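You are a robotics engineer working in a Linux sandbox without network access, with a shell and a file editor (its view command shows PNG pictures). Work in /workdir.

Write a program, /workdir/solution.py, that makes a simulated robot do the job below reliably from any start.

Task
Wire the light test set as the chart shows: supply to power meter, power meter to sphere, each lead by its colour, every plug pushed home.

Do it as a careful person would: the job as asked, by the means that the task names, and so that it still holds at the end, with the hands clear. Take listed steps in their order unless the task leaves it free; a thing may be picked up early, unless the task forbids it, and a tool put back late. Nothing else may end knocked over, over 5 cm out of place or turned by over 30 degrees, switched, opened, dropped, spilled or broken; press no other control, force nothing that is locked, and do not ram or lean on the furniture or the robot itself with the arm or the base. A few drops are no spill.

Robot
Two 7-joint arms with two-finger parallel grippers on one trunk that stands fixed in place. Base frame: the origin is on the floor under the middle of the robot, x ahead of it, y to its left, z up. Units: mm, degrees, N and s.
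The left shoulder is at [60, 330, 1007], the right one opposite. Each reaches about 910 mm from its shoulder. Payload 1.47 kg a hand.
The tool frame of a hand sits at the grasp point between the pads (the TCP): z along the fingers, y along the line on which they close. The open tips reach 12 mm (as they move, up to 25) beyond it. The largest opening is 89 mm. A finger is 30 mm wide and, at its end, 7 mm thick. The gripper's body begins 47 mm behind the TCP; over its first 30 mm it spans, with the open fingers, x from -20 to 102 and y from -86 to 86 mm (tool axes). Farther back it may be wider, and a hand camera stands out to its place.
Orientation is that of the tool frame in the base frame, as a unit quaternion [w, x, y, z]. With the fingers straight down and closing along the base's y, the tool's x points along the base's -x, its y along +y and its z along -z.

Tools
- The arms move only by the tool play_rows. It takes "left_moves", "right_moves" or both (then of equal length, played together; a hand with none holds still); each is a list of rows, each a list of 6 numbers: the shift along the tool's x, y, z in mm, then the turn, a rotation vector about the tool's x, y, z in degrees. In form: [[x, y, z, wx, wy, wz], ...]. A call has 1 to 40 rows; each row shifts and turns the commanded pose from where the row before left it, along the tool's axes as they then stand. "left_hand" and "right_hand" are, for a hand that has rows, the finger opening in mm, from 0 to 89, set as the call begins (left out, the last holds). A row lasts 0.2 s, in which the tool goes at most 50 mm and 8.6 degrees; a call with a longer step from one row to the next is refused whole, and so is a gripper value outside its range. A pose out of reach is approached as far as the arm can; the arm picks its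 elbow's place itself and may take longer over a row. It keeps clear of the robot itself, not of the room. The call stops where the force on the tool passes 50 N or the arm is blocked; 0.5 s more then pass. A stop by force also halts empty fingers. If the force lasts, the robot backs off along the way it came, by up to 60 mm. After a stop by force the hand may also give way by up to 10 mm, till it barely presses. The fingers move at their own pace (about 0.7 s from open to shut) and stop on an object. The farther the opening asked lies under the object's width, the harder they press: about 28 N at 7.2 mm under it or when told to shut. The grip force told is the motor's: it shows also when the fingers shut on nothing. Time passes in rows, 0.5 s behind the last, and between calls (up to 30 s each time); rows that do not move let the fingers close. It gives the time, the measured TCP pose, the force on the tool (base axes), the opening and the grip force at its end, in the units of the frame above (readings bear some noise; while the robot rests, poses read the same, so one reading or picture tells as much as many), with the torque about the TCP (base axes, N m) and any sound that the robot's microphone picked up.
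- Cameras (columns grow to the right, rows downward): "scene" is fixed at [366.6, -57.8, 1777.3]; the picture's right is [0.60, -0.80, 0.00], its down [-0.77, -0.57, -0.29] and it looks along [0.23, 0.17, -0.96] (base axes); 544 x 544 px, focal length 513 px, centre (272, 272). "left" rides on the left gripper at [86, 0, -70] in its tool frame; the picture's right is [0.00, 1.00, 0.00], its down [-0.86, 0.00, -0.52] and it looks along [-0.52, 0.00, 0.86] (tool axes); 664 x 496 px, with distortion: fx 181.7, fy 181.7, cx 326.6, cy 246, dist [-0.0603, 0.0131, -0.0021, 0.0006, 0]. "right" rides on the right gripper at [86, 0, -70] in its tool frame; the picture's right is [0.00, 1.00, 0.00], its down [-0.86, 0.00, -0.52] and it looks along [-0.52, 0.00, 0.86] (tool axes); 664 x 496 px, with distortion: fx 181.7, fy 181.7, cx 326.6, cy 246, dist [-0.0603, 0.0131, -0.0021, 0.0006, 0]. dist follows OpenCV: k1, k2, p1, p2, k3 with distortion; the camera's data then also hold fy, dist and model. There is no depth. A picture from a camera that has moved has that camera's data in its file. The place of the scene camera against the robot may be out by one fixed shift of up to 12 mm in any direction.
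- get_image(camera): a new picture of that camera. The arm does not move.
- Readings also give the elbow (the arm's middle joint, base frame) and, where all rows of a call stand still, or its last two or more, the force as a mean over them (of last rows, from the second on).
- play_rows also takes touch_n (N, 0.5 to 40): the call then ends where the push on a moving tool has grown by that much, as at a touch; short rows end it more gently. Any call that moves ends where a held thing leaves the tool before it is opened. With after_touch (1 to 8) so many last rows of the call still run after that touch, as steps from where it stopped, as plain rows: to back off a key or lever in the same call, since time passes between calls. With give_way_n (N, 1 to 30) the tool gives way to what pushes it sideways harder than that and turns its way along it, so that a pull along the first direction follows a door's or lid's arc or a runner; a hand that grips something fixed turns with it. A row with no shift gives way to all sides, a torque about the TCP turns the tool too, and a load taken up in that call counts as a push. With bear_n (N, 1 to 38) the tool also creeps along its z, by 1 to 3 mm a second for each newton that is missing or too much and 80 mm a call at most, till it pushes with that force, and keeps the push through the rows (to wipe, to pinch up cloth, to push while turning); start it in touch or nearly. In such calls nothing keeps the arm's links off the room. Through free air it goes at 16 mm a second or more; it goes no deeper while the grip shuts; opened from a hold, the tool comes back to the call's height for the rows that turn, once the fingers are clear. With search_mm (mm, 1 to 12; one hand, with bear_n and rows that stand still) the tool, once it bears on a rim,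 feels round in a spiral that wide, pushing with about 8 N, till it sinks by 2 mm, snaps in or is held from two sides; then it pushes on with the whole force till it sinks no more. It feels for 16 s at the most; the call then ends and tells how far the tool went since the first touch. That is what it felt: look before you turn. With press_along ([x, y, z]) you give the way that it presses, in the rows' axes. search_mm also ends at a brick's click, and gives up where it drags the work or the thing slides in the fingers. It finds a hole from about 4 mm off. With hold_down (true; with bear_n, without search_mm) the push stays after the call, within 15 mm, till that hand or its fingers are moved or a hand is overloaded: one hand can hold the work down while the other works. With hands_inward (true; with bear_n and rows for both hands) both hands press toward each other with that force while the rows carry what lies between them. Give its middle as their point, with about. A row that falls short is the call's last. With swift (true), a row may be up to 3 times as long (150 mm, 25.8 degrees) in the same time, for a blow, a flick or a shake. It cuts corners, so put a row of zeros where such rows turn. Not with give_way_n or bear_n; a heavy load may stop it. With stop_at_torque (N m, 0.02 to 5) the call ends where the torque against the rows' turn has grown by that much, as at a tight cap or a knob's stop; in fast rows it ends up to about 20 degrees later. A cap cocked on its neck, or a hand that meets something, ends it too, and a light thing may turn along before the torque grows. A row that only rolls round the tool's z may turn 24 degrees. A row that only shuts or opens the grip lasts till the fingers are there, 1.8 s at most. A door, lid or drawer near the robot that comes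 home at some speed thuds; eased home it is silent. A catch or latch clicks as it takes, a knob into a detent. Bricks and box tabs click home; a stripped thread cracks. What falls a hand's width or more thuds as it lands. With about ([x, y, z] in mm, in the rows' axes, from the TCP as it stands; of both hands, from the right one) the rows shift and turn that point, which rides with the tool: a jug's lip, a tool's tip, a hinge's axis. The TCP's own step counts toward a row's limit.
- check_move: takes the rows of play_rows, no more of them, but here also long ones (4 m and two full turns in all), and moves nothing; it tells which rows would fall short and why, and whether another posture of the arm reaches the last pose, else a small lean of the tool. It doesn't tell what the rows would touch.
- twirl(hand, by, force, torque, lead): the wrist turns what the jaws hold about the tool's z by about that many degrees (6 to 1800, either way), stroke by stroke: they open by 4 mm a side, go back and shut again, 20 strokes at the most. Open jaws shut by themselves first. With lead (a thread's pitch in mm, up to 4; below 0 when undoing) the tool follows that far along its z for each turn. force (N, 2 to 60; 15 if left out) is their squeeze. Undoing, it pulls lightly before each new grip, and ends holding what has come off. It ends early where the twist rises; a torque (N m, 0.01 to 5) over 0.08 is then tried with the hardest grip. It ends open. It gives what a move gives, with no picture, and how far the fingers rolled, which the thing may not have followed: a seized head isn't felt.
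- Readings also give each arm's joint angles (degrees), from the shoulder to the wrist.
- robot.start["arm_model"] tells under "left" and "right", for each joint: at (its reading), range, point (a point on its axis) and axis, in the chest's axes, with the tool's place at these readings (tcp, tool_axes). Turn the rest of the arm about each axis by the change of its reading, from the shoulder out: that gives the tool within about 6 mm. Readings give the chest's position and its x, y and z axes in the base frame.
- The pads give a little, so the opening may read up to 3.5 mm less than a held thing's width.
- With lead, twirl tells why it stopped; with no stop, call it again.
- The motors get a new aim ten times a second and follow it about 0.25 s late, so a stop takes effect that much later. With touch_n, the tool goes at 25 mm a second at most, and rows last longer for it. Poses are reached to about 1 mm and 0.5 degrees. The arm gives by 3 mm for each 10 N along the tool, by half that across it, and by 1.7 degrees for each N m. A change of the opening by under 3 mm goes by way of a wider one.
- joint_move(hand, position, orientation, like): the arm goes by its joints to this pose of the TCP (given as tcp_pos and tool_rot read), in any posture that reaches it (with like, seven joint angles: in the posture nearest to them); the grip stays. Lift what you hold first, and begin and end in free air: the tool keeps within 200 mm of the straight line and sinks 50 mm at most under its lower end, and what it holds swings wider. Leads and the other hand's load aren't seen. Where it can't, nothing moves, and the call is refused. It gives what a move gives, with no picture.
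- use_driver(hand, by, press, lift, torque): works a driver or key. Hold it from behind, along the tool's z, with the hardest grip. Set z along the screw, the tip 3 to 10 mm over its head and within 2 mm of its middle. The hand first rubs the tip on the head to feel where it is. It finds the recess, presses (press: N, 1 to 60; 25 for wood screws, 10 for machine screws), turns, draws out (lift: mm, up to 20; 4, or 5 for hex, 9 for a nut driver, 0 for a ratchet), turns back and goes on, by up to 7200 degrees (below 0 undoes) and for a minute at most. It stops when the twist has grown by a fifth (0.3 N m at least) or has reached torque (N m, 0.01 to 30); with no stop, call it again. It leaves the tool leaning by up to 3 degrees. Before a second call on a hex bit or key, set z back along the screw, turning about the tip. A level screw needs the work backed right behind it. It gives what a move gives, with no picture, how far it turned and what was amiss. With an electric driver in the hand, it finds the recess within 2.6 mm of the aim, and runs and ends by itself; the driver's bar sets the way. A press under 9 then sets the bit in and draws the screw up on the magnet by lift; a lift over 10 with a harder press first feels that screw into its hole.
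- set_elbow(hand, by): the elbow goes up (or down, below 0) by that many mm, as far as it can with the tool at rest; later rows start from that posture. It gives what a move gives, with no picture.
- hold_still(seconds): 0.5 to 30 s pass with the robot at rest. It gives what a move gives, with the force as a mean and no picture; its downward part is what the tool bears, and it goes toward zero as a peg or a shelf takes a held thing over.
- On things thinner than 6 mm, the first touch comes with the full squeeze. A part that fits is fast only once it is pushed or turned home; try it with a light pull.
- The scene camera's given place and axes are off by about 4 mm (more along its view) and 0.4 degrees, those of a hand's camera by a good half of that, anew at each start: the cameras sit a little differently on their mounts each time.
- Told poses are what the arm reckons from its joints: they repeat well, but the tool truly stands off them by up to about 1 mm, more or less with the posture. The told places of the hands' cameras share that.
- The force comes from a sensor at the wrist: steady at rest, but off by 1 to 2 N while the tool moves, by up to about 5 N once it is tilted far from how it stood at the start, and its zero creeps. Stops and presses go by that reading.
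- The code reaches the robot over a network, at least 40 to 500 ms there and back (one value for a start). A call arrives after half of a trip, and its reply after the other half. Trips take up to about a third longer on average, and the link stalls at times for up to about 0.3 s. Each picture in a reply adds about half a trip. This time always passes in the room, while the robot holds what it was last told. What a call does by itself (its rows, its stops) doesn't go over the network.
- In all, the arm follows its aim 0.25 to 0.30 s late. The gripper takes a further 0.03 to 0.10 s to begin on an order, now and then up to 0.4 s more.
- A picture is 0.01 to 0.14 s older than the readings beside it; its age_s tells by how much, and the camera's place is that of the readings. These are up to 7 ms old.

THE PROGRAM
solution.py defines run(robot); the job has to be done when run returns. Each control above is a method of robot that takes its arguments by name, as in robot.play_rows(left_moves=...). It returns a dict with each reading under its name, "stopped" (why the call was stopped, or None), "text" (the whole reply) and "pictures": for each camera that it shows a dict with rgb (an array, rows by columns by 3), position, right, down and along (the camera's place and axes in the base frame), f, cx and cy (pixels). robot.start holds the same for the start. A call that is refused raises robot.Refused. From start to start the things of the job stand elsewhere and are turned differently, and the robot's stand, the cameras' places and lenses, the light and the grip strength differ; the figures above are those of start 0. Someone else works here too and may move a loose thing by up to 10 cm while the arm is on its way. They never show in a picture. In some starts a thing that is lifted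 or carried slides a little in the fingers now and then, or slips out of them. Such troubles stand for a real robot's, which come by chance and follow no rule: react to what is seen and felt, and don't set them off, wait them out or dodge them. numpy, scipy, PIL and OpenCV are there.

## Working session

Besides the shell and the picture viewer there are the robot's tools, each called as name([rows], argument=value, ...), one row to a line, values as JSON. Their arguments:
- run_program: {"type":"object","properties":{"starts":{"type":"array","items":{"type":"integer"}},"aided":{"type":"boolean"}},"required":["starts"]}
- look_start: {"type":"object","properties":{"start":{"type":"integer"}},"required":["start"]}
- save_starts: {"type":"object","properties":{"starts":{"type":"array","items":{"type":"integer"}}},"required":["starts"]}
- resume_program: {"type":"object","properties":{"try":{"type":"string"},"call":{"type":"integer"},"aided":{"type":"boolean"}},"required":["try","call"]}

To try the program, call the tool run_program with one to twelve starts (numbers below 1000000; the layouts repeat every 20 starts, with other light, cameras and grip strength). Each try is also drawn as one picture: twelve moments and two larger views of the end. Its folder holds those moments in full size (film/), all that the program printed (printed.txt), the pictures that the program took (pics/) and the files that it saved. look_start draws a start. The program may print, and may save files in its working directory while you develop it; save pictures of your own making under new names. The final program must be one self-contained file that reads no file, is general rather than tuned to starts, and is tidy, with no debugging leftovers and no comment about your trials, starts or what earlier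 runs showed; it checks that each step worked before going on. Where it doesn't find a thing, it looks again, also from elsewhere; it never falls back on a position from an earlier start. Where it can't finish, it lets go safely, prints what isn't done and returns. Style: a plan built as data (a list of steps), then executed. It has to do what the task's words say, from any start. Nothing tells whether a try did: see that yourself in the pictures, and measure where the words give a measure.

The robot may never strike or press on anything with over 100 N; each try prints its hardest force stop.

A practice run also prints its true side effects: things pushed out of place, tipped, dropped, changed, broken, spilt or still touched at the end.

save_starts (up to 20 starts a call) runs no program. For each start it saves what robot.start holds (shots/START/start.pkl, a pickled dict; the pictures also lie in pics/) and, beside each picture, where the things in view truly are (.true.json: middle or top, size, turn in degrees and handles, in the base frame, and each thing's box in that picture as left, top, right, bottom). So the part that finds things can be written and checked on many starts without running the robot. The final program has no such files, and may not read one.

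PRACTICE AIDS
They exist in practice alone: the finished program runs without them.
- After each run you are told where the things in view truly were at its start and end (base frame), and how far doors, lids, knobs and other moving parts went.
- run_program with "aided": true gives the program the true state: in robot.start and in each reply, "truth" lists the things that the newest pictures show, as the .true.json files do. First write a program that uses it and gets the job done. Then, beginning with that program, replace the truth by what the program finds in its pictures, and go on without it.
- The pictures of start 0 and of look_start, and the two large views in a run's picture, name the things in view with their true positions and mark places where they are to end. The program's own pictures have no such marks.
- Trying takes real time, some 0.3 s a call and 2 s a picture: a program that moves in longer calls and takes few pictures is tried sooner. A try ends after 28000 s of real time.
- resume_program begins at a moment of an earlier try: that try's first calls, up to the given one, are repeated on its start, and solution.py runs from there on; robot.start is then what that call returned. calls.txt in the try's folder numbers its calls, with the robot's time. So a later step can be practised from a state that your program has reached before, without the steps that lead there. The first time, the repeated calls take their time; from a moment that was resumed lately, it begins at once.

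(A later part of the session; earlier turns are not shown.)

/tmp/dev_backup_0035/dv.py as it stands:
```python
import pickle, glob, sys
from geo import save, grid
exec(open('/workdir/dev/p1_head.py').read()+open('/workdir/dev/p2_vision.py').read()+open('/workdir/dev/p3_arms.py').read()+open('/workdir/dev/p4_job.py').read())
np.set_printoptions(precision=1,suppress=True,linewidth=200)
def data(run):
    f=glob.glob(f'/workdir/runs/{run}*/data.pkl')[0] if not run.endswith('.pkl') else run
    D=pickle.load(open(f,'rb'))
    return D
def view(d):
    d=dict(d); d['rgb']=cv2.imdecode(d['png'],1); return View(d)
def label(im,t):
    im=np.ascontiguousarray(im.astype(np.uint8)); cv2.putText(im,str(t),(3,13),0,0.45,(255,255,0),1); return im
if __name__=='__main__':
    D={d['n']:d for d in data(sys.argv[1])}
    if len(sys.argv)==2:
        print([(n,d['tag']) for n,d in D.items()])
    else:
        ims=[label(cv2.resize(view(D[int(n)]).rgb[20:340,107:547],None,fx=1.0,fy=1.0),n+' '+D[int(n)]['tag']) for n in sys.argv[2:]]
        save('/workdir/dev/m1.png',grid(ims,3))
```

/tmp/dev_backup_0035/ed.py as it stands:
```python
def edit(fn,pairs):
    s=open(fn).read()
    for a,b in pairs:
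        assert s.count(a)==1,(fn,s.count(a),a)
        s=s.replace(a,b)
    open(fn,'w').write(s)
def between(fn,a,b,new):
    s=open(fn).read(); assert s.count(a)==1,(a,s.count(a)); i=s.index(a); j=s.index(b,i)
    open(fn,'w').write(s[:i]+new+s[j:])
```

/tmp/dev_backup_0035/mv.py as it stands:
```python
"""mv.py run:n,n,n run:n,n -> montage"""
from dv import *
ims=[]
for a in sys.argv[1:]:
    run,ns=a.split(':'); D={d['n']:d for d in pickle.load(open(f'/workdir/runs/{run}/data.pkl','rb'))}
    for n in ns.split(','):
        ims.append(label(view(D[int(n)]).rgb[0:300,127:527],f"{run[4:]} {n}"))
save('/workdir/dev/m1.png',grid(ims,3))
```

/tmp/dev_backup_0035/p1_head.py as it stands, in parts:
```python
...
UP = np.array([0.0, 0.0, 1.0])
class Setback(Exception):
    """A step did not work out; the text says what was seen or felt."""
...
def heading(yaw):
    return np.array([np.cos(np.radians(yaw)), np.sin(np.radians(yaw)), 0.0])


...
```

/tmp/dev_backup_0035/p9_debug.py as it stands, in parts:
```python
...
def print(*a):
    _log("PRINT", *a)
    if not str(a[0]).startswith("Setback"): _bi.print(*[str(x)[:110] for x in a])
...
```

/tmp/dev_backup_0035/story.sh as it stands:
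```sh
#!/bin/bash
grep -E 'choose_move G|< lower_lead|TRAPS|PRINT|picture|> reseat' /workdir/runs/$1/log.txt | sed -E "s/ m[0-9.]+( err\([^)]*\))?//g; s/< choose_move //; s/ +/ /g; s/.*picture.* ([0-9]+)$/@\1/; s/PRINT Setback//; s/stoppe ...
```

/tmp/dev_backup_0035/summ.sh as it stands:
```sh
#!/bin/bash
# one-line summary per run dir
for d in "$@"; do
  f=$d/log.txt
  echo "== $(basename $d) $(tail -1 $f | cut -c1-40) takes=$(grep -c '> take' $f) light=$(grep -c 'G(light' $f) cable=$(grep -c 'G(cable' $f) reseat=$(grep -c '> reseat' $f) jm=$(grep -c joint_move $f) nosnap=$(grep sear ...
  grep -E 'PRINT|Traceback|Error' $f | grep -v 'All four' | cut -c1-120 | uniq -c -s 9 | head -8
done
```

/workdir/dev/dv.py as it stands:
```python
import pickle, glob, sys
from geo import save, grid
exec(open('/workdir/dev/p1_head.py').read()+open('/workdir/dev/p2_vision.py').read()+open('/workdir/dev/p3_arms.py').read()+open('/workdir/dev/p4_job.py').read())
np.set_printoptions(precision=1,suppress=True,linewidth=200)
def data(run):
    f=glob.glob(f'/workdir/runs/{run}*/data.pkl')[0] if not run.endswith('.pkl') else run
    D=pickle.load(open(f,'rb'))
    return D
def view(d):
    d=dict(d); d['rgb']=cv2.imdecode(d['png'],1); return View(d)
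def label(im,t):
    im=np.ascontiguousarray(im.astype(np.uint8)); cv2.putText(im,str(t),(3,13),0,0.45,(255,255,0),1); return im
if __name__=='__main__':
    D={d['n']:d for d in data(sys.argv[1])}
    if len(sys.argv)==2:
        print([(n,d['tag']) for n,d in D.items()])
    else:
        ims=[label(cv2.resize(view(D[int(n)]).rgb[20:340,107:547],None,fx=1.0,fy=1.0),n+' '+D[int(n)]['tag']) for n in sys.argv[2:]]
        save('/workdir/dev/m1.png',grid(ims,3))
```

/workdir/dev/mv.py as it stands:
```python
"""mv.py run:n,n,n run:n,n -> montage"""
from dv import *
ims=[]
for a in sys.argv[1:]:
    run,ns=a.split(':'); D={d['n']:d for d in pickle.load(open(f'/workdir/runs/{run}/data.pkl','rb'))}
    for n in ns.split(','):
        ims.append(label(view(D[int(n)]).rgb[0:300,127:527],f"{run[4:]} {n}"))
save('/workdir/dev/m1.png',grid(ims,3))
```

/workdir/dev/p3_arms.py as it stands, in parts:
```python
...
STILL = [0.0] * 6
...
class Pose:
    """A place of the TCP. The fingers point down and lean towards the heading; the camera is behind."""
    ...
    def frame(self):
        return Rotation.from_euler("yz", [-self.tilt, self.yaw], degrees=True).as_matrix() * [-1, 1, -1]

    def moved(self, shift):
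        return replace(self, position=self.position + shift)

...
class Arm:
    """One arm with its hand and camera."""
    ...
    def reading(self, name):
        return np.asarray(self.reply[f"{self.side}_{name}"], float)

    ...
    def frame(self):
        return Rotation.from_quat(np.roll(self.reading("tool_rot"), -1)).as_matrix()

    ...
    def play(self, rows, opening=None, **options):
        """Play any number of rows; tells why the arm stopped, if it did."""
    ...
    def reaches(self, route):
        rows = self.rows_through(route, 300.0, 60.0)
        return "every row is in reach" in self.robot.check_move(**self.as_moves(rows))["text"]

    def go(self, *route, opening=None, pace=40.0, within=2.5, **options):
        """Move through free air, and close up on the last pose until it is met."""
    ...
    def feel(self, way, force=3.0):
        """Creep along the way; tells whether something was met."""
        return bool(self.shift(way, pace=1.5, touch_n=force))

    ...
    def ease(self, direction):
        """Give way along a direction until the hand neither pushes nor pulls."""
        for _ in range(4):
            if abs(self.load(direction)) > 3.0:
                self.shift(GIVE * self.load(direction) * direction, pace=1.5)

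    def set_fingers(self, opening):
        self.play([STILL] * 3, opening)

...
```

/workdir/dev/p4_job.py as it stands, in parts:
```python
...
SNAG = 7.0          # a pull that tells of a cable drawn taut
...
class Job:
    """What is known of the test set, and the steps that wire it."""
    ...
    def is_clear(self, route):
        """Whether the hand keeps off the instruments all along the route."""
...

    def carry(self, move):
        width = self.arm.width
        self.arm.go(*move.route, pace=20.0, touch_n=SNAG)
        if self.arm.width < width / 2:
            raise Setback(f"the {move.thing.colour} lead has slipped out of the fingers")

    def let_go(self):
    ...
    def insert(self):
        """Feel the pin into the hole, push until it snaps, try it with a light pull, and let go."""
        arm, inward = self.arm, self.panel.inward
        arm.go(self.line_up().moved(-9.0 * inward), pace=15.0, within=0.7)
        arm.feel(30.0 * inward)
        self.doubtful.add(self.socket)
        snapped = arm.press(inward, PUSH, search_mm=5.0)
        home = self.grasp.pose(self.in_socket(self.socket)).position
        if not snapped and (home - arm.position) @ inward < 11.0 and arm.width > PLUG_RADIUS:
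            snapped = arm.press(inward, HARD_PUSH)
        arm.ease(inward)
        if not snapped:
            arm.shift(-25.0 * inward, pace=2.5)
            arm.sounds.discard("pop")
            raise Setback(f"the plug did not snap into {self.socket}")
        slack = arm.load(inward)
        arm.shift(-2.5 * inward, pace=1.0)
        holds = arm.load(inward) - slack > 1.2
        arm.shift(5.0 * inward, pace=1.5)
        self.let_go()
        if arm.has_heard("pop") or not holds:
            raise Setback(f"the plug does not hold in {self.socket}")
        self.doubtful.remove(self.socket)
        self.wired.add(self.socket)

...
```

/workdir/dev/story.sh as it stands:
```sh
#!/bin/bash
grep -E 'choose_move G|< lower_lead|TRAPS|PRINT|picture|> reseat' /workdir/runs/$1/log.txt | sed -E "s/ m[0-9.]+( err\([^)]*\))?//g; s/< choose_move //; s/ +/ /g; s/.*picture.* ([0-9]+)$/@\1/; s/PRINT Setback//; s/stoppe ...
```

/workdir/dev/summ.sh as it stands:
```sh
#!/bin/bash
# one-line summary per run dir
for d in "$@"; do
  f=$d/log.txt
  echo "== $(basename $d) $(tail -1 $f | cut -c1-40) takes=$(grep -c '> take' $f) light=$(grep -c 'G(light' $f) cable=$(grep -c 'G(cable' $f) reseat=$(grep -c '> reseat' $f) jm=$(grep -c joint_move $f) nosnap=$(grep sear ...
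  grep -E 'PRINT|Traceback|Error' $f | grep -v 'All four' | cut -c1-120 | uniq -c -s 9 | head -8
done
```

```bash
cd /workdir/dev && ./summ.sh ../runs/018_start*; ./story.sh 018_start96; ./story.sh 018_start98
```

```text
== 018_start113 [ 448.1] real seconds 642 takes=9 light=0 cable=1 reseat=0 jm=2 nosnap=0 falseshows=0
== 018_start80 [ 442.9] real seconds 624 takes=8 light=0 cable=0 reseat=0 jm=2 nosnap=0 falseshows=0
== 018_start82 [ 471.1] real seconds 681 takes=10 light=1 cable=1 reseat=0 jm=2 nosnap=0 falseshows=0
== 018_start83 [ 461.6] real seconds 649 takes=9 light=0 cable=1 reseat=0 jm=2 nosnap=0 falseshows=0
== 018_start85 [ 557.2] real seconds 768 takes=11 light=1 cable=2 reseat=0 jm=2 nosnap=0 falseshows=0
== 018_start87 [ 512.2] real seconds 704 takes=9 light=0 cable=1 reseat=0 jm=2 nosnap=0 falseshows=0
== 018_start89 [ 473.1] real seconds 641 takes=9 light=0 cable=1 reseat=0 jm=2 nosnap=0 falseshows=0
== 018_start93 [ 433.8] real seconds 612 takes=9 light=0 cable=1 reseat=0 jm=2 nosnap=0 falseshows=0
== 018_start94 [ 527.2] real seconds 687 takes=10 light=0 cable=2 reseat=0 jm=2 nosnap=0 falseshows=0
== 018_start96 [ 628.0] real seconds 796 takes=10 light=2 cable=0 reseat=0 jm=3 nosnap=0 falseshows=0
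== 018_start98 [ 590.5] real seconds 774 takes=10 light=0 cable=2 reseat=0 jm=4 nosnap=0 falseshows=0
== 018_start99 [ 437.3] real seconds 616 takes=9 light=1 cable=0 reseat=0 jm=2 nosnap=0 falseshows=0
@5 @10 @12 @16 @21 @25 @28
[ 48.3] G(firm o26 t10 a-5 c1.2 r0) cost 0 back 0 <red [595.3 261.7 748.2] 14> to [631.6 145.5 781.2] -0 @36 @46 @49
[ 98.3] G(firm o26 t10 a-5 c1.2 r0) cost 0 back 0 <red [600.9 337.1 747.2] 31> to [631.9 310.5 780.2] -0 @58 @69 @72
[ 154.8] G(firm o26 t10 a-5 c1.2 r0) cost 0 back 0 <black [618.3 91.7 747.2] -23> to [631.5 90.5 780.2] -0 @80 @90 @93
[ 200.9] G(firm o26 t10 a-5 c1.2 r0) cost 0 back 0 <black [659.4 185.1 747.2] -29> to [631.8 250.5 780.2] -0 @101 @112 @117 @121 @124
[ 264.1] G(firm o26 t10 a-5 c1.2 r0) cost 0 back 0 <blue [ 585.1 -171.1 747.1] 15> to [631.2 -44.5 780.1] -0 @132 @142 @145
[ 316.5] G(firm o26 t10 a-5 c1.2 r0) cost 0 back 0 <blue [ 613.1 -266.9 747.2] -35> to [ 631. -149.5 780.2] -0 @153 @163 @166 @169 @172
[ 382.0] G(light o26 t4 a6 c4.8 r0) cost 80 back 0 <yellow [548.7 -54.8 747.1] -32> to [ 580.6 -208.2 759.1] -0 @185 @188 @191 @194
[ 440.5] G(light o26 t4 a6 c4.8 r-180) cost 120 back 0 <yellow [ 579.9 -211.4 747.1] -31> to [ 554.3 -230.4 759.1] -0 @217 @224
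[ 504.9] G(firm o26 t10 a-5 c1.2 r0) cost 0 back 0 <yellow [ 565.5 -240.7 747.1] -19> to [ 630.9 -209.5 780.1] -0 @232 @243 @246
[ 561.1] G(firm o26 t10 a-5 c1.2 r0) cost 0 back 0 <yellow [602.4 28.3 747.2] 32> to [631.3 10.5 780.2] -0 @256 @269 @274
[ 628.0] PRINT All four leads are wired as the chart shows. 
@5 @10 @13 @17 @24 @27
[ 45.8] < lower_lead black @30
[ 48.8] G(firm o26 t10 a-5 c1.2 r0) cost 0 back 0 <red [617.4 213. 748.4] 1> to [582.6 159.2 781.4] 0 @38 @49 @52
[ 95.5] G(firm o26 t10 a-5 c1.2 r0) cost 0 back 0 <red [618.8 111.8 747.1] 0> to [583.1 -5.8 780.1] 0 @60 @71 @74
[ 149.4] G(firm o21 t10 a-5 c1.2 r0) cost 1 back 0 <black [523.3 -33.9 747.1] -27> to [583.3 -60.8 780.1] 0 @84 @97 @103
[ 211.9] G(firm o26 t10 a-5 c1.2 r0) cost 0 back 0 <black [572.9 60.2 747.3] -33> to [582.8 99.2 780.3] 0 @111 @125 @132 @136
[ 279.2] TRAPS meter OUT L 19 [534.3 -19.3 744.3] @139
[ 282.0] G(firm o26 t10 a-5 c1.2 r0) cost 0 back 0 <yellow [ 557.2 -145.2 747.3] -28> to [ 584.4 -360.8 780.3] 0 @147 @157 @160 @163 @166
[ 345.2] G(cable o17 t2 a0 c0.5 r0) cost 124 back 0 <yellow [ 580.1 -104.6 742.4] 59> to [ 552.6 -151.1 745.4] 59 @180 @183 @186 @189
[ 385.3] G(firm o26 t10 a-5 c1.2 r0) cost 0 back 0 <yellow [ 575.5 -114.7 747.3] 58> to [ 583.6 -140.8 780.3] 0 @197 @208 @211 @214 @217
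[ 438.3] G(cable o17 t2 a0 c0.5 r0) cost 124 back 0 <blue [ 479.4 -255.1 742.3] -23> to [ 429.7 -234. 745.3] -23 @231 @234
[ 471.1] G(firm o26 t10 a-5 c1.2 r0) cost 0 back 0 <blue [ 469.3 -250.9 747.1] -23> to [ 583.8 -195.8 780.1] 0 @242 @253 @256
[ 535.4] G(firm o26 t10 a-5 c1.2 r0) cost 0 back 0 <blue [ 478.5 -368.8 747.1] -50> to [ 584.1 -300.8 780.1] 0 @264 @274 @277
[ 590.5] PRINT All four leads are wired as the chart shows. 
```

```bash
cd /workdir/dev && python - <<'EOF'
from ed import *
edit('p4_job.py',[
("""    def carry(self, move):
        width = self.arm.width
        self.arm.go(*move.route, pace=20.0, touch_n=SNAG)
        if self.arm.width < width / 2:
            raise Setback(f"the {move.thing.colour} lead has slipped out of the fingers")
""","""    def check_hold(self):
        if self.arm.width < self.grasp.radius / 2:
            raise Setback("the lead has slipped out of the fingers")

    def carry(self, move):
        self.arm.go(*move.route, pace=20.0, touch_n=SNAG)
        self.check_hold()
"""),
("""        arm.feel(30.0 * inward)
        self.doubtful.add""","""        arm.feel(30.0 * inward)
        self.check_hold()
        self.doubtful.add"""),
])
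EOF
cat > p8_faults.py <<'EOF'


# ======================= fault injection (development only)
_FN = [0]
_FR = [None]
_carry0 = Job.carry
_take0 = Job.take
def _plan(self):
    if _FR[0] is None:
        rng = np.random.default_rng(int(abs(self.panel.first[0] * 1000)) % 100000)
        picks = rng.choice(np.arange(1, 12), 4, replace=False)
        _FR[0] = rng, dict(zip(picks.tolist(), ["drop_route", "drop_far", "drop_end", "slide"]))
    return _FR[0]
def _take_f(self, move):
    rng, plan = _plan(self)
    if move.grasp.kind == "firm":
        _FN[0] += 1
        if plan.get(_FN[0]) == "slide":
            d = float(rng.choice([-6.0, -4.0, 4.0, 6.0]))
            print("Setback FAULT slide", d)
            move = replace(move, thing=replace(move.thing, centre=move.thing.centre + d * move.thing.axis))
    return _take0(self, move)
def _carry_f(self, move):
    rng, plan = _plan(self)
    kind = plan.get(_FN[0]) if move.grasp.kind == "firm" else None
    if kind in (None, "slide"):
        return _carry0(self, move)
    r = move.route
    if kind == "drop_end":
        route = r + [r[-1].moved(rng.uniform(0, 40) * self.panel.inward)]
    else:
        part = rng.uniform(0, 1)
        mid = Pose(r[2].position + part * (r[3].position - r[2].position), r[2].yaw + part * (r[3].yaw - r[2].yaw), r[2].tilt)
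        route = r[:3] + [mid]
        if kind == "drop_far":
            for _ in range(20):
                far = replace(r[2], yaw=r[2].yaw + rng.uniform(-40, 40)).moved(rng.uniform(50, 100) * heading(rng.uniform(0, 360)))
                if self.is_clear(r[:3] + [far]) and self.arm.reaches(r[:3] + [far]):
                    route = r[:3] + [far]
                    break
    print("Setback FAULT", kind, route[-1].position, round(route[-1].yaw))
    self.arm.go(*route, pace=20.0, touch_n=SNAG)
    self.arm.set_fingers(24.0)
    self.arm.set_fingers(0.0)
    self.check_hold()
    raise Setback("FAULT: still held")
Job.take, Job.carry = _take_f, _carry_f
EOF
cat > build.sh <<'EOF'
#!/bin/bash
cd /workdir/dev
case "$1" in
  final) cat p1_head.py p2_vision.py p3_arms.py p4_job.py > ../solution.py;;
  faults) cat p1_head.py p2_vision.py p3_arms.py p4_job.py p8_faults.py p9_debug.py > ../solution.py;;
  *) cat p1_head.py p2_vision.py p3_arms.py p4_job.py p9_debug.py > ../solution.py;;
esac
python -c "import ast;ast.parse(open('/workdir/solution.py').read())" && wc -l ../solution.py
EOF
grep -h -A1 "left_hand': 0.0\|right_hand': 0.0" ../runs/01[678]_*/log.txt | grep -v '^--' | grep -o " w [0-9.]*" | awk '$2<6{print $2}' | sort -n | uniq -c | tr '\n' ' '; ./build.sh faults
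```

```text
      1 0.0       2 2.7       1 2.8       3 2.9       8 3.0       8 3.1      36 3.2       2 3.3 1470 ../solution.py
```

run_program(starts=[100,101,102,104,105,107,111,116,117,118])

```text
start 100: the program ran to its end; ended at 660 s after 319 calls; force stops 0; side effects: none; picture: runs/019_start100/film.png
truly, at the start (base frame, mm): red lead middle [397.0, 124.0, 739.0]; red plug middle [491.0, 204.0, 747.0], turned -73.0 degrees; red plug middle [519.0, 109.0, 747.0], turned -73.0 degrees; black lead middle [509.0, 59.0, 745.0]; black plug middle [600.0, 137.0, 747.0], turned -71.0 degrees; black plug middle [632.0, 42.0, 747.0], turned -71.0 degrees; yellow lead middle [502.0, -46.0, 742.0]; yellow plug middle [620.0, -8.0, 747.0], turned -96.0 degrees; yellow plug middle [610.0, -107.0, 747.0], turned -96.0 degrees; blue lead middle [445.0, -261.0, 742.0]; blue plug middle [554.0, -201.0, 747.0], turned -85.0 degrees; blue plug middle [563.0, -301.0, 747.0], turned -85.0 degrees
truly, at the end (base frame, mm): red lead middle [594.0, 173.0, 760.0]; red plug middle [702.0, 260.0, 780.0], turned -90.0 degrees; red plug middle [702.0, 95.0, 780.0], turned -90.0 degrees; black lead middle [595.0, 124.0, 762.0]; black plug middle [702.0, 200.0, 780.0], turned -90.0 degrees; black plug middle [702.0, 40.0, 780.0], turned -90.0 degrees; yellow lead middle [601.0, -149.0, 760.0]; yellow plug middle [702.0, -40.0, 780.0], turned -90.0 degrees; yellow plug middle [702.0, -260.0, 780.0], turned -91.0 degrees; blue lead middle [591.0, -144.0, 760.0]; blue plug middle [702.0, -95.0, 780.0], turned -90.0 degrees; blue plug middle [702.0, -200.0, 780.0], turned -90.0 degrees
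All four leads are wired as the chart shows.

start 101: the program ran to its end; ended at 764 s after 362 calls; force stops 0; side effects: none; picture: runs/019_start101/film.png
truly, at the start (base frame, mm): red lead middle [449.0, 257.0, 742.0]; red plug middle [572.0, 277.0, 747.0], turned -105.0 degrees; red plug middle [546.0, 180.0, 747.0], turned -105.0 degrees; black lead middle [429.0, -39.0, 743.0]; black plug middle [556.0, -39.0, 747.0], turned -112.0 degrees; black plug middle [513.0, -128.0, 747.0], turned -114.0 degrees; yellow lead middle [482.0, -97.0, 742.0]; yellow plug middle [605.0, -112.0, 747.0], turned -121.0 degrees; yellow plug middle [554.0, -198.0, 747.0], turned -121.0 degrees; blue lead middle [449.0, -289.0, 742.0]; blue plug middle [565.0, -243.0, 747.0], turned -92.0 degrees; blue plug middle [561.0, -343.0, 747.0], turned -92.0 degrees
truly, at the end (base frame, mm): red lead middle [544.0, 129.0, 759.0]; red plug middle [652.0, 210.0, 780.0], turned -90.0 degrees; red plug middle [652.0, 45.0, 780.0], turned -90.0 degrees; black lead middle [543.0, 69.0, 761.0]; black plug middle [652.0, 150.0, 780.0], turned -90.0 degrees; black plug middle [652.0, -10.0, 780.0], turned -90.0 degrees; yellow lead middle [551.0, -199.0, 760.0]; yellow plug middle [652.0, -90.0, 780.0], turned -90.0 degrees; yellow plug middle [652.0, -310.0, 780.0], turned -90.0 degrees; blue lead middle [541.0, -191.0, 759.0]; blue plug middle [652.0, -145.0, 780.0], turned -90.0 degrees; blue plug middle [652.0, -250.0, 780.0], turned -91.0 degrees
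All four leads are wired as the chart shows.

start 102: the program ran to its end; ended at 713 s after 308 calls; force stops 0; side effects: none; picture: runs/019_start102/film.png
truly, at the start (base frame, mm): red lead middle [420.0, 31.0, 742.0]; red plug middle [544.0, 39.0, 747.0], turned -110.0 degrees; red plug middle [508.0, -58.0, 747.0], turned -108.0 degrees; black lead middle [480.0, -58.0, 743.0]; black plug middle [600.0, -28.0, 747.0], turned -100.0 degrees; black plug middle [584.0, -127.0, 747.0], turned -100.0 degrees; yellow lead middle [481.0, -184.0, 742.0]; yellow plug middle [605.0, -185.0, 747.0], turned -114.0 degrees; yellow plug middle [564.0, -277.0, 747.0], turned -114.0 degrees; blue lead middle [457.0, -462.0, 742.0]; blue plug middle [544.0, -373.0, 747.0], turned -68.0 degrees; blue plug middle [581.0, -466.0, 747.0], turned -68.0 degrees
truly, at the end (base frame, mm): red lead middle [544.0, 23.0, 760.0]; red plug middle [652.0, 110.0, 780.0], turned -90.0 degrees; red plug middle [652.0, -55.0, 780.0], turned -90.0 degrees; black lead middle [543.0, -29.0, 761.0]; black plug middle [652.0, 50.0, 780.0], turned -90.0 degrees; black plug middle [652.0, -110.0, 780.0], turned -90.0 degrees; yellow lead middle [551.0, -300.0, 762.0]; yellow plug middle [652.0, -190.0, 780.0], turned -90.0 degrees; yellow plug middle [652.0, -410.0, 780.0], turned -90.0 degrees; blue lead middle [540.0, -299.0, 759.0]; blue plug middle [652.0, -245.0, 780.0], turned -90.0 degrees; blue plug middle [652.0, -350.0, 780.0], turned -90.0 degrees
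All four leads are wired as the chart shows.

start 104: the program ran to its end; ended at 449 s after 234 calls; force stops 0; side effects: none; picture: runs/019_start104/film.png
truly, at the start (base frame, mm): red lead middle [541.0, 271.0, 742.0]; red plug middle [648.0, 335.0, 747.0], turned -83.0 degrees; red plug middle [660.0, 236.0, 747.0], turned -83.0 degrees; black lead middle [507.0, 25.0, 742.0]; black plug middle [599.0, 109.0, 747.0], turned -71.0 degrees; black plug middle [631.0, 15.0, 747.0], turned -71.0 degrees; yellow lead middle [532.0, -130.0, 742.0]; yellow plug middle [626.0, -48.0, 747.0], turned -72.0 degrees; yellow plug middle [656.0, -143.0, 747.0], turned -72.0 degrees; blue lead middle [458.0, -292.0, 742.0]; blue plug middle [551.0, -210.0, 747.0], turned -73.0 degrees; blue plug middle [581.0, -305.0, 747.0], turned -73.0 degrees
truly, at the end (base frame, mm): red lead middle [594.0, 178.0, 760.0]; red plug middle [702.0, 260.0, 780.0], turned -90.0 degrees; red plug middle [702.0, 95.0, 780.0], turned -90.0 degrees; black lead middle [593.0, 118.0, 760.0]; black plug middle [702.0, 200.0, 780.0], turned -90.0 degrees; black plug middle [702.0, 40.0, 780.0], turned -90.0 degrees; yellow lead middle [601.0, -149.0, 762.0]; yellow plug middle [702.0, -40.0, 780.0], turned -90.0 degrees; yellow plug middle [702.0, -260.0, 780.0], turned -90.0 degrees; blue lead middle [591.0, -152.0, 759.0]; blue plug middle [702.0, -95.0, 780.0], turned -90.0 degrees; blue plug middle [702.0, -200.0, 780.0], turned -90.0 degrees
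All four leads are wired as the chart shows.

start 105: the program ran to its end; ended at 869 s after 534 calls; force stops 0; side effects: none; picture: runs/019_start105/film.png
truly, at the start (base frame, mm): red lead middle [401.0, 114.0, 742.0]; red plug middle [511.0, 172.0, 747.0], turned -86.0 degrees; red plug middle [518.0, 72.0, 747.0], turned -86.0 degrees; black lead middle [364.0, -49.0, 743.0]; black plug middle [470.0, 15.0, 747.0], turned -82.0 degrees; black plug middle [483.0, -84.0, 747.0], turned -82.0 degrees; yellow lead middle [397.0, -115.0, 742.0]; yellow plug middle [520.0, -133.0, 747.0], turned -122.0 degrees; yellow plug middle [467.0, -218.0, 747.0], turned -122.0 degrees; blue lead middle [405.0, -377.0, 742.0]; blue plug middle [514.0, -316.0, 747.0], turned -85.0 degrees; blue plug middle [523.0, -416.0, 747.0], turned -85.0 degrees
truly, at the end (base frame, mm): red lead middle [494.0, 79.0, 760.0]; red plug middle [602.0, 160.0, 780.0], turned -90.0 degrees; red plug middle [602.0, -5.0, 780.0], turned -90.0 degrees; black lead middle [493.0, 22.0, 760.0]; black plug middle [602.0, 100.0, 780.0], turned -90.0 degrees; black plug middle [602.0, -60.0, 780.0], turned -90.0 degrees; yellow lead middle [502.0, -250.0, 759.0]; yellow plug middle [602.0, -140.0, 780.0], turned -90.0 degrees; yellow plug middle [602.0, -360.0, 780.0], turned -90.0 degrees; blue lead middle [504.0, -253.0, 768.0]; blue plug middle [602.0, -300.0, 780.0], turned -90.0 degrees; blue plug middle [602.0, -195.0, 780.0], turned -90.0 degrees
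All four leads are wired as the chart shows.

start 107: the program ran to its end; ended at 655 s after 320 calls; force stops 0; side effects: none; picture: runs/019_start107/film.png
truly, at the start (base frame, mm): red lead middle [399.0, 157.0, 742.0]; red plug middle [521.0, 182.0, 747.0], turned -102.0 degrees; red plug middle [500.0, 85.0, 747.0], turned -102.0 degrees; black lead middle [490.0, -127.0, 743.0]; black plug middle [607.0, -84.0, 747.0], turned -93.0 degrees; black plug middle [601.0, -184.0, 747.0], turned -94.0 degrees; yellow lead middle [438.0, -190.0, 743.0]; yellow plug middle [552.0, -134.0, 747.0], turned -86.0 degrees; yellow plug middle [550.0, -235.0, 747.0], turned -87.0 degrees; blue lead middle [410.0, -283.0, 743.0]; blue plug middle [529.0, -305.0, 747.0], turned -124.0 degrees; blue plug middle [480.0, -389.0, 747.0], turned -124.0 degrees
truly, at the end (base frame, mm): red lead middle [544.0, 79.0, 760.0]; red plug middle [652.0, 160.0, 780.0], turned -90.0 degrees; red plug middle [652.0, -5.0, 780.0], turned -90.0 degrees; black lead middle [543.0, 21.0, 760.0]; black plug middle [652.0, 100.0, 780.0], turned -90.0 degrees; black plug middle [652.0, -60.0, 780.0], turned -91.0 degrees; yellow lead middle [553.0, -253.0, 760.0]; yellow plug middle [652.0, -140.0, 780.0], turned -90.0 degrees; yellow plug middle [652.0, -360.0, 780.0], turned -90.0 degrees; blue lead middle [540.0, -244.0, 760.0]; blue plug middle [652.0, -195.0, 780.0], turned -90.0 degrees; blue plug middle [652.0, -300.0, 780.0], turned -90.0 degrees
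All four leads are wired as the chart shows.

start 111: the program ran to its end; ended at 678 s after 340 calls; force stops 0; side effects: none; picture: runs/019_start111/film.png
truly, at the start (base frame, mm): red lead middle [494.0, 279.0, 742.0]; red plug middle [612.0, 318.0, 747.0], turned -96.0 degrees; red plug middle [602.0, 219.0, 747.0], turned -96.0 degrees; black lead middle [534.0, 38.0, 742.0]; black plug middle [606.0, 139.0, 747.0], turned -59.0 degrees; black plug middle [657.0, 53.0, 747.0], turned -59.0 degrees; yellow lead middle [496.0, -89.0, 742.0]; yellow plug middle [615.0, -53.0, 747.0], turned -97.0 degrees; yellow plug middle [603.0, -152.0, 747.0], turned -97.0 degrees; blue lead middle [530.0, -248.0, 742.0]; blue plug middle [652.0, -224.0, 747.0], turned -103.0 degrees; blue plug middle [630.0, -321.0, 747.0], turned -103.0 degrees
truly, at the end (base frame, mm): red lead middle [594.0, 176.0, 760.0]; red plug middle [702.0, 260.0, 780.0], turned -90.0 degrees; red plug middle [702.0, 95.0, 780.0], turned -90.0 degrees; black lead middle [594.0, 118.0, 759.0]; black plug middle [702.0, 200.0, 780.0], turned -90.0 degrees; black plug middle [702.0, 40.0, 780.0], turned -90.0 degrees; yellow lead middle [602.0, -151.0, 759.0]; yellow plug middle [702.0, -40.0, 780.0], turned -90.0 degrees; yellow plug middle [702.0, -260.0, 780.0], turned -90.0 degrees; blue lead middle [591.0, -141.0, 759.0]; blue plug middle [702.0, -95.0, 780.0], turned -90.0 degrees; blue plug middle [702.0, -200.0, 780.0], turned -90.0 degrees
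All four leads are wired as the chart shows.

start 116: the program ran to its end; ended at 682 s after 353 calls; force stops 0; side effects: none; picture: runs/019_start116/film.png
truly, at the start (base frame, mm): red lead middle [488.0, 290.0, 742.0]; red plug middle [603.0, 334.0, 747.0], turned -92.0 degrees; red plug middle [599.0, 262.0, 747.0], turned -76.0 degrees; black lead middle [536.0, 180.0, 742.0]; black plug middle [661.0, 182.0, 747.0], turned -113.0 degrees; black plug middle [621.0, 91.0, 747.0], turned -113.0 degrees; yellow lead middle [480.0, 45.0, 742.0]; yellow plug middle [603.0, 28.0, 747.0], turned -122.0 degrees; yellow plug middle [550.0, -57.0, 747.0], turned -122.0 degrees; blue lead middle [490.0, -248.0, 742.0]; blue plug middle [587.0, -171.0, 747.0], turned -75.0 degrees; blue plug middle [613.0, -268.0, 747.0], turned -75.0 degrees
truly, at the end (base frame, mm): red lead middle [594.0, 228.0, 759.0]; red plug middle [702.0, 310.0, 780.0], turned -90.0 degrees; red plug middle [702.0, 145.0, 780.0], turned -90.0 degrees; black lead middle [594.0, 167.0, 760.0]; black plug middle [702.0, 250.0, 780.0], turned -90.0 degrees; black plug middle [702.0, 90.0, 780.0], turned -90.0 degrees; yellow lead middle [600.0, -100.0, 764.0]; yellow plug middle [702.0, 10.0, 780.0], turned -90.0 degrees; yellow plug middle [702.0, -210.0, 780.0], turned -91.0 degrees; blue lead middle [595.0, -111.0, 763.0]; blue plug middle [701.0, -45.0, 780.0], turned -90.0 degrees; blue plug middle [702.0, -150.0, 780.0], turned -91.0 degrees
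All four leads are wired as the chart shows.

start 117: the program ran to its end; ended at 629 s after 298 calls; force stops 0; side effects: none; picture: runs/019_start117/film.png
truly, at the start (base frame, mm): red lead middle [369.0, 192.0, 742.0]; red plug middle [487.0, 227.0, 747.0], turned -98.0 degrees; red plug middle [476.0, 127.0, 747.0], turned -98.0 degrees; black lead middle [471.0, 109.0, 742.0]; black plug middle [595.0, 97.0, 747.0], turned -119.0 degrees; black plug middle [546.0, 10.0, 747.0], turned -119.0 degrees; yellow lead middle [434.0, -143.0, 743.0]; yellow plug middle [554.0, -111.0, 747.0], turned -99.0 degrees; yellow plug middle [538.0, -210.0, 747.0], turned -98.0 degrees; blue lead middle [421.0, -240.0, 743.0]; blue plug middle [543.0, -255.0, 747.0], turned -124.0 degrees; blue plug middle [493.0, -344.0, 747.0], turned -121.0 degrees
truly, at the end (base frame, mm): red lead middle [544.0, 128.0, 761.0]; red plug middle [652.0, 210.0, 780.0], turned -90.0 degrees; red plug middle [652.0, 45.0, 780.0], turned -90.0 degrees; black lead middle [544.0, 75.0, 760.0]; black plug middle [652.0, 150.0, 780.0], turned -90.0 degrees; black plug middle [652.0, -10.0, 780.0], turned -90.0 degrees; yellow lead middle [551.0, -200.0, 762.0]; yellow plug middle [652.0, -90.0, 780.0], turned -90.0 degrees; yellow plug middle [652.0, -310.0, 780.0], turned -90.0 degrees; blue lead middle [541.0, -204.0, 760.0]; blue plug middle [652.0, -145.0, 780.0], turned -90.0 degrees; blue plug middle [652.0, -250.0, 780.0], turned -90.0 degrees
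All four leads are wired as the chart shows.

start 118: the program ran to its end; ended at 1031 s after 554 calls; force stops 0; side effects: none; picture: runs/019_start118/film.png
truly, at the start (base frame, mm): red lead middle [506.0, 162.0, 742.0]; red plug middle [620.0, 213.0, 747.0], turned -90.0 degrees; red plug middle [620.0, 113.0, 747.0], turned -90.0 degrees; black lead middle [447.0, 62.0, 744.0]; black plug middle [572.0, 57.0, 747.0], turned -116.0 degrees; black plug middle [525.0, -35.0, 747.0], turned -117.0 degrees; yellow lead middle [483.0, -47.0, 742.0]; yellow plug middle [605.0, -56.0, 747.0], turned -119.0 degrees; yellow plug middle [560.0, -145.0, 747.0], turned -119.0 degrees; blue lead middle [398.0, -273.0, 742.0]; blue plug middle [522.0, -272.0, 747.0], turned -114.0 degrees; blue plug middle [482.0, -364.0, 747.0], turned -114.0 degrees
truly, at the end (base frame, mm): red lead middle [544.0, 77.0, 759.0]; red plug middle [652.0, 160.0, 780.0], turned -90.0 degrees; red plug middle [652.0, -5.0, 780.0], turned -90.0 degrees; black lead middle [545.0, 5.0, 762.0]; black plug middle [652.0, 100.0, 780.0], turned -89.0 degrees; black plug middle [652.0, -60.0, 780.0], turned -90.0 degrees; yellow lead middle [552.0, -249.0, 759.0]; yellow plug middle [652.0, -140.0, 780.0], turned -90.0 degrees; yellow plug middle [652.0, -360.0, 780.0], turned -90.0 degrees; blue lead middle [540.0, -244.0, 760.0]; blue plug middle [652.0, -195.0, 780.0], turned -90.0 degrees; blue plug middle [652.0, -300.0, 780.0], turned -90.0 degrees
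All four leads are wired as the chart shows.
```

```bash
cd /workdir/dev && ./build.sh; for r in ../runs/019_start*; do echo "== $(basename $r)"; grep PRINT $r/log.txt | grep -v 'slipped\|All four' | sed -E 's/PRINT Setback:? //; s/stopped in row.*//' | cut -c1-90 | tr '\n' '|'; echo; done; ./story.sh 019_start105 | tail -n +9 | cut -c1-150;  ./story.sh 019_start118 | tail -n +8| cut -c1-150
```

```text
1423 ../solution.py
== 019_start100
[ 136.6] FAULT slide 4.0|[ 157.4] the plug does not sit right in the fingers.|[ 195.0] FAULT drop_far [675.8 177.2 827.9] 42|[ 283.1] FAULT drop_route [608.9 254.6 827.8] 1|[ 324.3] FAULT drop_end [628.9  94.9 800.9] 0|
== 019_start101
[  47.8] FAULT slide -6.0|[  72.0] the plug does not sit right in the fingers.|[ 162.3] FAULT drop_end [586.   45.4 802. ] 0|[ 306.8] FAULT drop_route [547.9 -13.5 829. ] -20|[ 524.2] FAULT drop_far [567.2 -61.9 829.1] -48|
== 019_start102
[ 274.1] FAULT drop_route [567.  106.2 828.8] -2|[ 497.9] FAULT drop_far [ 546.5 -404.   828.6] -29|[ 592.4] FAULT slide 4.0|
== 019_start104
[ 142.2] FAULT drop_end [625.4  95.3 801.6] 0|[ 170.6] FAULT slide -6.0|
== 019_start105
[  40.1] FAULT slide 4.0|[ 358.2] FAULT drop_route [ 523.1 -138.9  828.4] 6|[ 471.3] FAULT drop_far [ 542.1 -491.   828.7] 6|[ 505.0] FAULT drop_end [ 539.8 -299.1  801.6] 0|[ 572.7] the plug did not snap into meter OUT N.|[ 788.2] the plug did not snap into meter OUT N.|
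== 019_start107
[  55.8] FAULT drop_route [546.1  24.8 828.5] -4|[ 291.7] FAULT slide 4.0|[ 353.9] FAULT drop_end [ 613.3 -360.9  801.6] 0|[ 398.2] FAULT drop_far [ 564.5 -330.8  828.6] -48|
== 019_start111
[ 100.9] FAULT drop_route [622.2 199.6 827.5] 1|[ 366.0] FAULT slide 6.0|[ 471.5] FAULT drop_end [ 661.2 -198.3  800.6] 0|[ 514.1] FAULT drop_far [ 545.7 -188.2  827.6] -29|
== 019_start116
[  90.2] FAULT slide 6.0|[ 108.5] the plug does not sit right in the fingers.|[ 148.1] FAULT drop_route [618.  307.9 828.3] 20|[ 462.7] FAULT drop_far [471.1 -67.8 828.4] -21|[ 467.1] the right arm was stopped: |[ 556.5] FAULT drop_end [637.4  10.9 801.5] 0|
== 019_start117
[ 116.5] FAULT drop_end [604.9 150.6 801.6] 0|[ 157.9] FAULT drop_far [551.3 192.1 828.6] 33|[ 322.5] FAULT slide 6.0|[ 396.6] FAULT drop_route [ 566.9 -158.2  828.6] -5|
== 019_start118
[ 160.1] FAULT drop_far [587.2   4.1 828.6] -12|[ 339.3] the fingers did not come down on the bench.|[ 373.0] a finger came down on something.|[ 404.8] the fingers did not come down on the bench.|[ 552.2] the right arm was stopped: |[ 586.8] FAULT drop_route [475.6 140.5 828.6] 52|[ 627.8] FAULT drop_end [607.9 100.1 801.6] 1|[ 801.0] FAULT slide -6.0|[ 821.0] the plug does not sit right in the fingers.|
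[ 299.9] G(firm o26 t10 a-5 c1.2 r0) cost 0 back 0 <yellow [ 464.4 -215.9 747. ] -32> to [ 533.7 -359.1 780. ] 0 @180 @191 @194
[ 346.2] G(firm o26 t10 a-5 c1.2 r0) cost 0 back 0 <yellow [ 523. -133.3 747. ] 32> to [ 533.6 -139.1 780. ] 0
[ 358.2]  FAULT drop_route [ 523.1 -138.9 828.4] 6
[ 365.4] : the lead has slipped out of the fingers. @210 @213 @216 @219
[ 383.0] G(firm o26 t10 a-5 c1.2 r0) cost 0 back 0 <yellow [ 548.5 -128.7 747.1] 36> to [ 533.6 -139.1 780.1] 0 @227 @238 @241 @244 @247
[ 429.5] G(cable o17 t2 a0 c0.5 r0) cost 128 back 0 <blue [ 455. -320.8 742.1] 4> to [ 389.1 -325. 745.1] 4 @262 @265
[ 460.0] G(firm o26 t10 a-5 c1.2 r0) cost 0 back 0 <blue [ 519.9 -415.2 747.3] 5> to [ 533.6 -299.1 780.3] 0
[ 471.3]  FAULT drop_far [ 542.1 -491. 828.7] 6
[ 481.2] : the lead has slipped out of the fingers. @283 @286
[ 493.4] G(firm o26 t10 a-5 c1.2 r0) cost 0 back 0 <blue [ 553.5 -479.4 747.2] 4> to [ 533.6 -299.1 780.2] 0
[ 505.0]  FAULT drop_end [ 539.8 -299.1 801.6] 0
[ 520.4] : the lead has slipped out of the fingers. @302 @305
[ 533.8] G(firm o26 t10 a-5 c1.2 r0) cost 0 back 0 <blue [ 542.6 -293.6 747.2] 41> to [ 533.6 -194.1 780.2] 0 @313
[ 572.7] : the plug did not snap into meter OUT N. @330 @333 @336 @339 @342
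[ 603.5] G(firm o26 t10 a-5 c1.2 r0) cost 0 back 0 <blue [ 425.9 -316.2 747.2] -82> to [ 533.6 -299.1 780.2] 0 @350 @360 @363 @374 @377
[ 696.1] G(light o26 t4 a-14 c4.8 r-180) cost 80 back 0 <blue [ 543.6 -204.7 747.2] 64> to [ 511.6 -223.4 759.2] 0 @458 @464
[ 754.2] G(firm o26 t15 a-5 c1.2 r0) cost 3 back 0 <blue [ 504.5 -213.1 747.2] 55> to [ 533.6 -194.1 780.2] 0 @479
[ 788.2] : the plug did not snap into meter OUT N. @497 @500 @503 @506 @509
[ 821.5] G(firm o26 t10 a-5 c1.2 r0) cost 0 back 0 <blue [ 541.8 -194.1 747.2] 30> to [ 533.6 -194.1 780.2] 0 @517 @529 @532
[ 869.0] PRINT All four leads are wired as the chart shows. 
[ 290.9] G(cable o17 t2 a0 c0.5 r0) cost 124 back 0 <black [440.5 64.4 742.2] 4> to [386.7 60.6 745.2] 4 @167 @170 @173
[ 329.6] G(firm o18 t10 a-5 c1.2 r0) cost 2 back 0 <black [430.7 61.2 747.3] 4> to [580.3 99.8 780.3] 1
[ 339.3] : the fingers did not come down on the bench. @185 @188 @191 @194 @197
[ 364.0] G(light o20 t4 a-5 c4.8 r0) cost 80 back 0 <black [429.4 63.4 747.3] 5> to [535.8 83.9 759.3] 0
[ 373.0] : a finger came down on something. @207 @210 @213 @216 @219
[ 396.3] G(firm o21 t15 a-12 c1.2 r0) cost 10 back 0 <black [429. 63.4 747.3] 6> to [580.3 99.8 780.3] 1
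[ 404.8] : the fingers did not come down on the bench. @229 @232 @235 @238 @241
[ 428.1] G(light o20 t14 a-14 c4.8 r0) cost 80 back 0 <black [423.4 38.3 747.3] -2> to [526.3 -62.7 759.3] -0 @254 @257 @260 @263 @266
[ 473.9] G(firm o26 t10 a-5 c1.2 r0) cost 0 back 0 <black [526. -62.4 747.3] 1> to [582.1 -60.2 780.3] 1 @274 @285 @288 @291 @294 @297
[ 532.3] G(light o26 t14 a6 c4.8 r-180) cost 80 back 0 <black [433.1 77.7 747.2] 71> to [463. 146.2 759.2] 0
[ 552.2] : the right arm was stopped:  @314 @317
[ 573.3] G(firm o26 t10 a-5 c1.2 r0) cost 0 back 0 <black [460.5 156.4 747.2] 63> to [580.3 99.8 780.2] 1
[ 586.8]  FAULT drop_route [475.6 140.5 828.6] 52
[ 594.7] : the lead has slipped out of the fingers. @333 @336 @339 @342
[ 614.0] G(firm o26 t10 a-5 c1.2 r0) cost 0 back 0 <black [488.7 156.8 747.2] 59> to [580.3 99.8 780.2] 1
[ 627.8]  FAULT drop_end [607.9 100.1 801.6] 1
[ 641.4] : the lead has slipped out of the fingers. @358 @361
[ 657.2] G(firm o26 t10 a-5 c1.2 r0) cost 0 back 0 <black [619.6 96.9 747.2] 7> to [580.3 99.8 780.2] 1 @369 @380 @385 @388
[ 708.5] TRAPS meter OUT L 14 [541.6 -26.2 744.2] @391
[ 711.3] G(firm o26 t10 a-5 c1.2 r0) cost 0 back 0 <yellow [ 558.1 -145.1 747.2] -28> to [ 585.4 -360.2 780.2] 1 @399 @410 @413
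[ 763.5] TRAPS meter OUT L 1 [604.3 -61.1 747.2] @416 @419
[ 767.8] G(cable o17 t2 a0 c0.5 r0) cost 124 back 0 <yellow [581.8 -97.6 742.2] 60> to [ 557.9 -139.3 745.2] 60 @433 @436
[ 801.0] G(firm o26 t10 a-5 c1.2 r0) cost 0 back 0 <yellow [ 582.3 -101.8 747.2] 58> to [ 583. -140.2 780.2] 1
[ 801.0]  FAULT slide -6.0 @444
[ 821.0] : the plug does not sit right in the fingers. @455 @458 @461 @464
[ 851.7] G(firm o26 t10 a-5 c1.2 r0) cost 0 back 0 <yellow [ 589.2 -138.4 747.2] 33> to [ 583. -140.2 780.2] 1 @472 @482 @485 @488 @491
[ 898.6] G(cable o17 t2 a0 c0.5 r0) cost 124 back 0 <blue [ 480. -256.2 742.3] -23> to [ 430.5 -234.8 745.3] -23 @506 @509
[ 931.2] G(firm o26 t10 a-5 c1.2 r0) cost 0 back 0 <blue [ 469.8 -253.7 747.3] -23> to [ 583.6 -195.2 780.3] 1 @517 @527 @530
[ 977.7] G(firm o26 t10 a-5 c1.2 r0) cost 0 back 0 <blue [ 479.5 -369. 747.4] -47> to [ 584.8 -300.2 780.4] 1 @538 @549 @552
[1031.3] PRINT All four leads are wired as the chart shows. 
```

```bash
cd /workdir/dev && grep -B12 'did not snap' ../runs/019_start105/log.txt | cut -c1-300; python mv.py 019_start105:305,313,330,464,479,500
```

```text
[ 555.0] > insert meter OUT N
[ 555.0]     picture {'camera': 'right'} 313
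[ 555.0] < find_slide -1.0000000000000226
[ 555.0] < find_hole [ 615.6 -195.3  780. ]
[ 556.7]     #314 play_rows r 4 {} p [ 566.1 -194.7  802.1] ytr [-0.2 10.1 -0.1] F [-0.2 -0.7 -0.1] w 13.9 J [ -52   57 -117] 
[ 557.7]     #315 play_rows r 2 {} p [ 565.5 -195.8  802.1] ytr [-0.2 10.1 -0.1] F [ 0.2 -0.5 -0.2] w 13.9 J [ -52   57 -118] 
[ 560.4]     #316 play_rows r 20 {'touch_n': 3.0} p [ 576.8 -195.2  800.7] ytr [-0.2 10.1 -0.1] F [-0.7 -0.5 -0.6] w 13.9 J [ -50   58 -118] stopped in row 10 (right hand): the force on the tool changed by as mu
[ 565.6]     #317 play_rows r 5 {'bear_n': 18.0, 'search_mm': 5.0} p [ 585.2 -194.6  804.4] ytr [-0.2  8.3 -0.6] F [-0.7 -0.5 -1.4] w 13.6 J [ -48   58 -121] stopped in row 5 (right hand): it sank and bears again, or is held fro the right tool went since the first touch: [8.0, 0.6, 3.6]
[ 567.2]     #318 play_rows r 5 {'bear_n': 26.0} p [ 588.2 -194.2  803.1] ytr [-0.2  7.  -1.1] F [-23.6  -6.3   4.9] w 13.6 J [ -47   58 -122] 
[ 569.0]     #319 play_rows r 6 {} p [ 588.1 -194.5  802.2] ytr [-0.4  7.8 -0.5] F [-4.2 -1.2 -2. ] w 13.6 J [ -47   58 -122] 
[ 569.9]     #320 play_rows r 1 {} p [ 588.  -194.6  802.1] ytr [-0.3  8.  -0.4] F [ 0.2  0.1 -4.8] w 13.6 J [ -48   58 -121] 
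[ 572.7]     #321 play_rows r 11 {} p [ 562.2 -194.5  803.9] ytr [-0.4  8.1 -0.4] F [ 0.2 -0.6  0. ] w 13.6 J [ -51   56 -119] 
[ 572.7] PRINT Setback: the plug did not snap into meter OUT N.
--
[ 773.2]     #478 play_rows r 16 {'touch_n': 7.0} p [ 522.  -194.4  802.7] ytr [ 0.1 15.1  0.1] F [-0.2 -0.8 -0.1] w 13.6 J [ -62   78 -109] 
[ 773.2] > insert meter OUT N
[ 773.2]     picture {'camera': 'right'} 479
[ 773.2] < find_slide -0.24999999999999875
[ 773.2] < find_hole [ 615.6 -195.1  779.8]
[ 774.9]     #480 play_rows r 4 {} p [ 564.3 -194.6  802.2] ytr [ 0.3 15.1  0.2] F [ 0.2 -0.3 -0.3] w 13.6 J [ -57   79 -112] 
[ 775.9]     #481 play_rows r 2 {} p [ 563.6 -195.4  802.2] ytr [-0.3 14.8 -0.4] F [ 0.1 -1.  -0.3] w 13.6 J [ -57   79 -112] 
[ 778.2]     #482 play_rows r 20 {'touch_n': 3.0} p [ 572.9 -194.7  802.4] ytr [-0.3 14.9 -0.3] F [-0.8 -0.7  0.1] w 13.6 J [ -56   79 -113] stopped in row 9 (right hand): the force on the tool changed by as muc
[ 781.9]     #483 play_rows r 5 {'bear_n': 18.0, 'search_mm': 5.0} p [ 582.2 -194.2  804.8] ytr [-0.6 13.2 -0.9] F [-1.  -0.8 -0.7] w 13.6 J [ -54   78 -114] stopped in row 5 (right hand): it sank and bears again, or is held fro the right tool went since the first touch: [8.8, 0.3, 2.2]
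[ 783.5]     #484 play_rows r 5 {'bear_n': 26.0} p [ 586.1 -193.7  802.4] ytr [-0.7 11.9 -1.4] F [-22.   -6.5   1.2] w 13.9 J [ -52   78 -115] 
[ 785.4]     #485 play_rows r 6 {} p [ 585.9 -193.9  802. ] ytr [-0.8 12.6 -0.9] F [-2.3 -1.1 -4.8] w 13.9 J [ -53   77 -115] 
[ 788.2]     #486 play_rows r 11 {} p [ 562.4 -193.3  804.6] ytr [-0.8 13.1 -0.7] F [ 0.1 -1.1 -0.3] w 13.9 J [ -56   77 -112] 
[ 788.2] PRINT Setback: the plug did not snap into meter OUT N.
```

View /workdir/dev/m1.png

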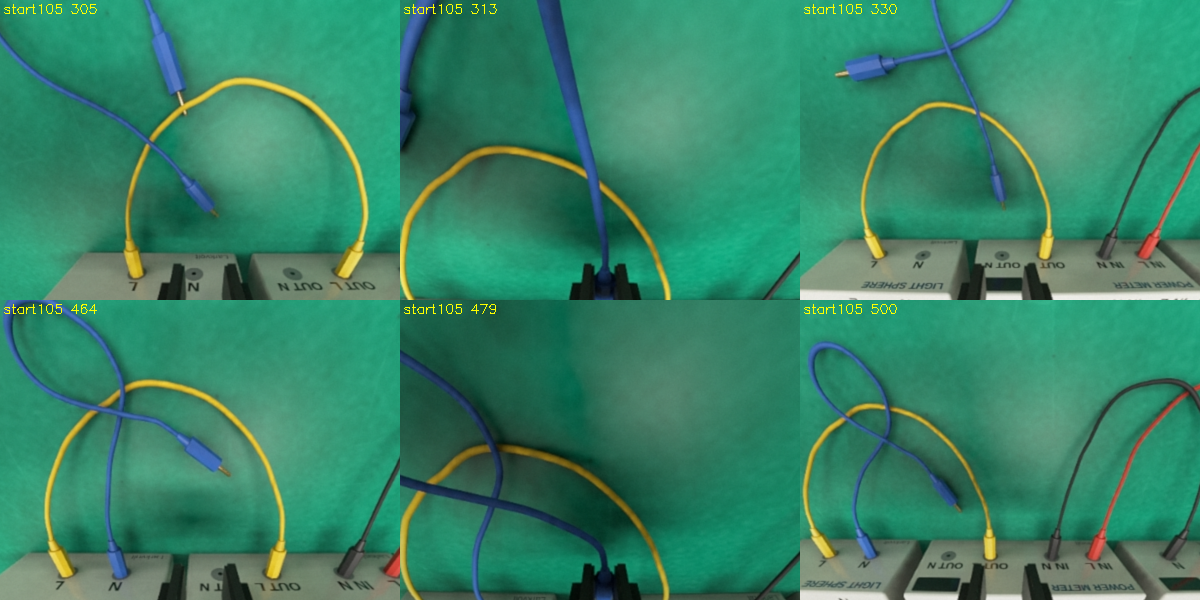

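```bash
cd /workdir/dev && sed -n '315,321p' ../runs/019_start105/calls.txt | cut -c1-200; cat p1_head.py p2_vision.py p3_arms.py > ../solution.py; cat >> ../solution.py <<'EOF'

def run(robot):
    np.set_printoptions(precision=1, suppress=True)
    arm = Arm(robot, "right")
    inward, right = heading(0), heading(-90)
    show = lambda t: print(t, arm.position, arm.reading("contact_force"), arm.width, arm.sounds, arm.reply["stopped"])
    show("start")
    ring = [1.2 * (np.cos(a) * right + np.sin(a) * UP) for a in np.radians(np.arange(0, 721, 45))]
    rows = [[*arm.frame.T @ way, 0, 0, 0] for way in np.diff([0 * UP, *ring, 0 * UP], axis=0)]
    arm.play([STILL] * 5 + rows, bear_n=26.0, press_along=(arm.frame.T @ inward).tolist())
    show("wiggle")
    arm.ease(inward)
    show("eased")
EOF
```

```text
315 557.7 s play_rows
316 560.4 s play_rows
317 565.6 s play_rows
318 567.2 s play_rows
319 569.0 s play_rows
320 569.9 s play_rows
321 572.7 s play_rows
```

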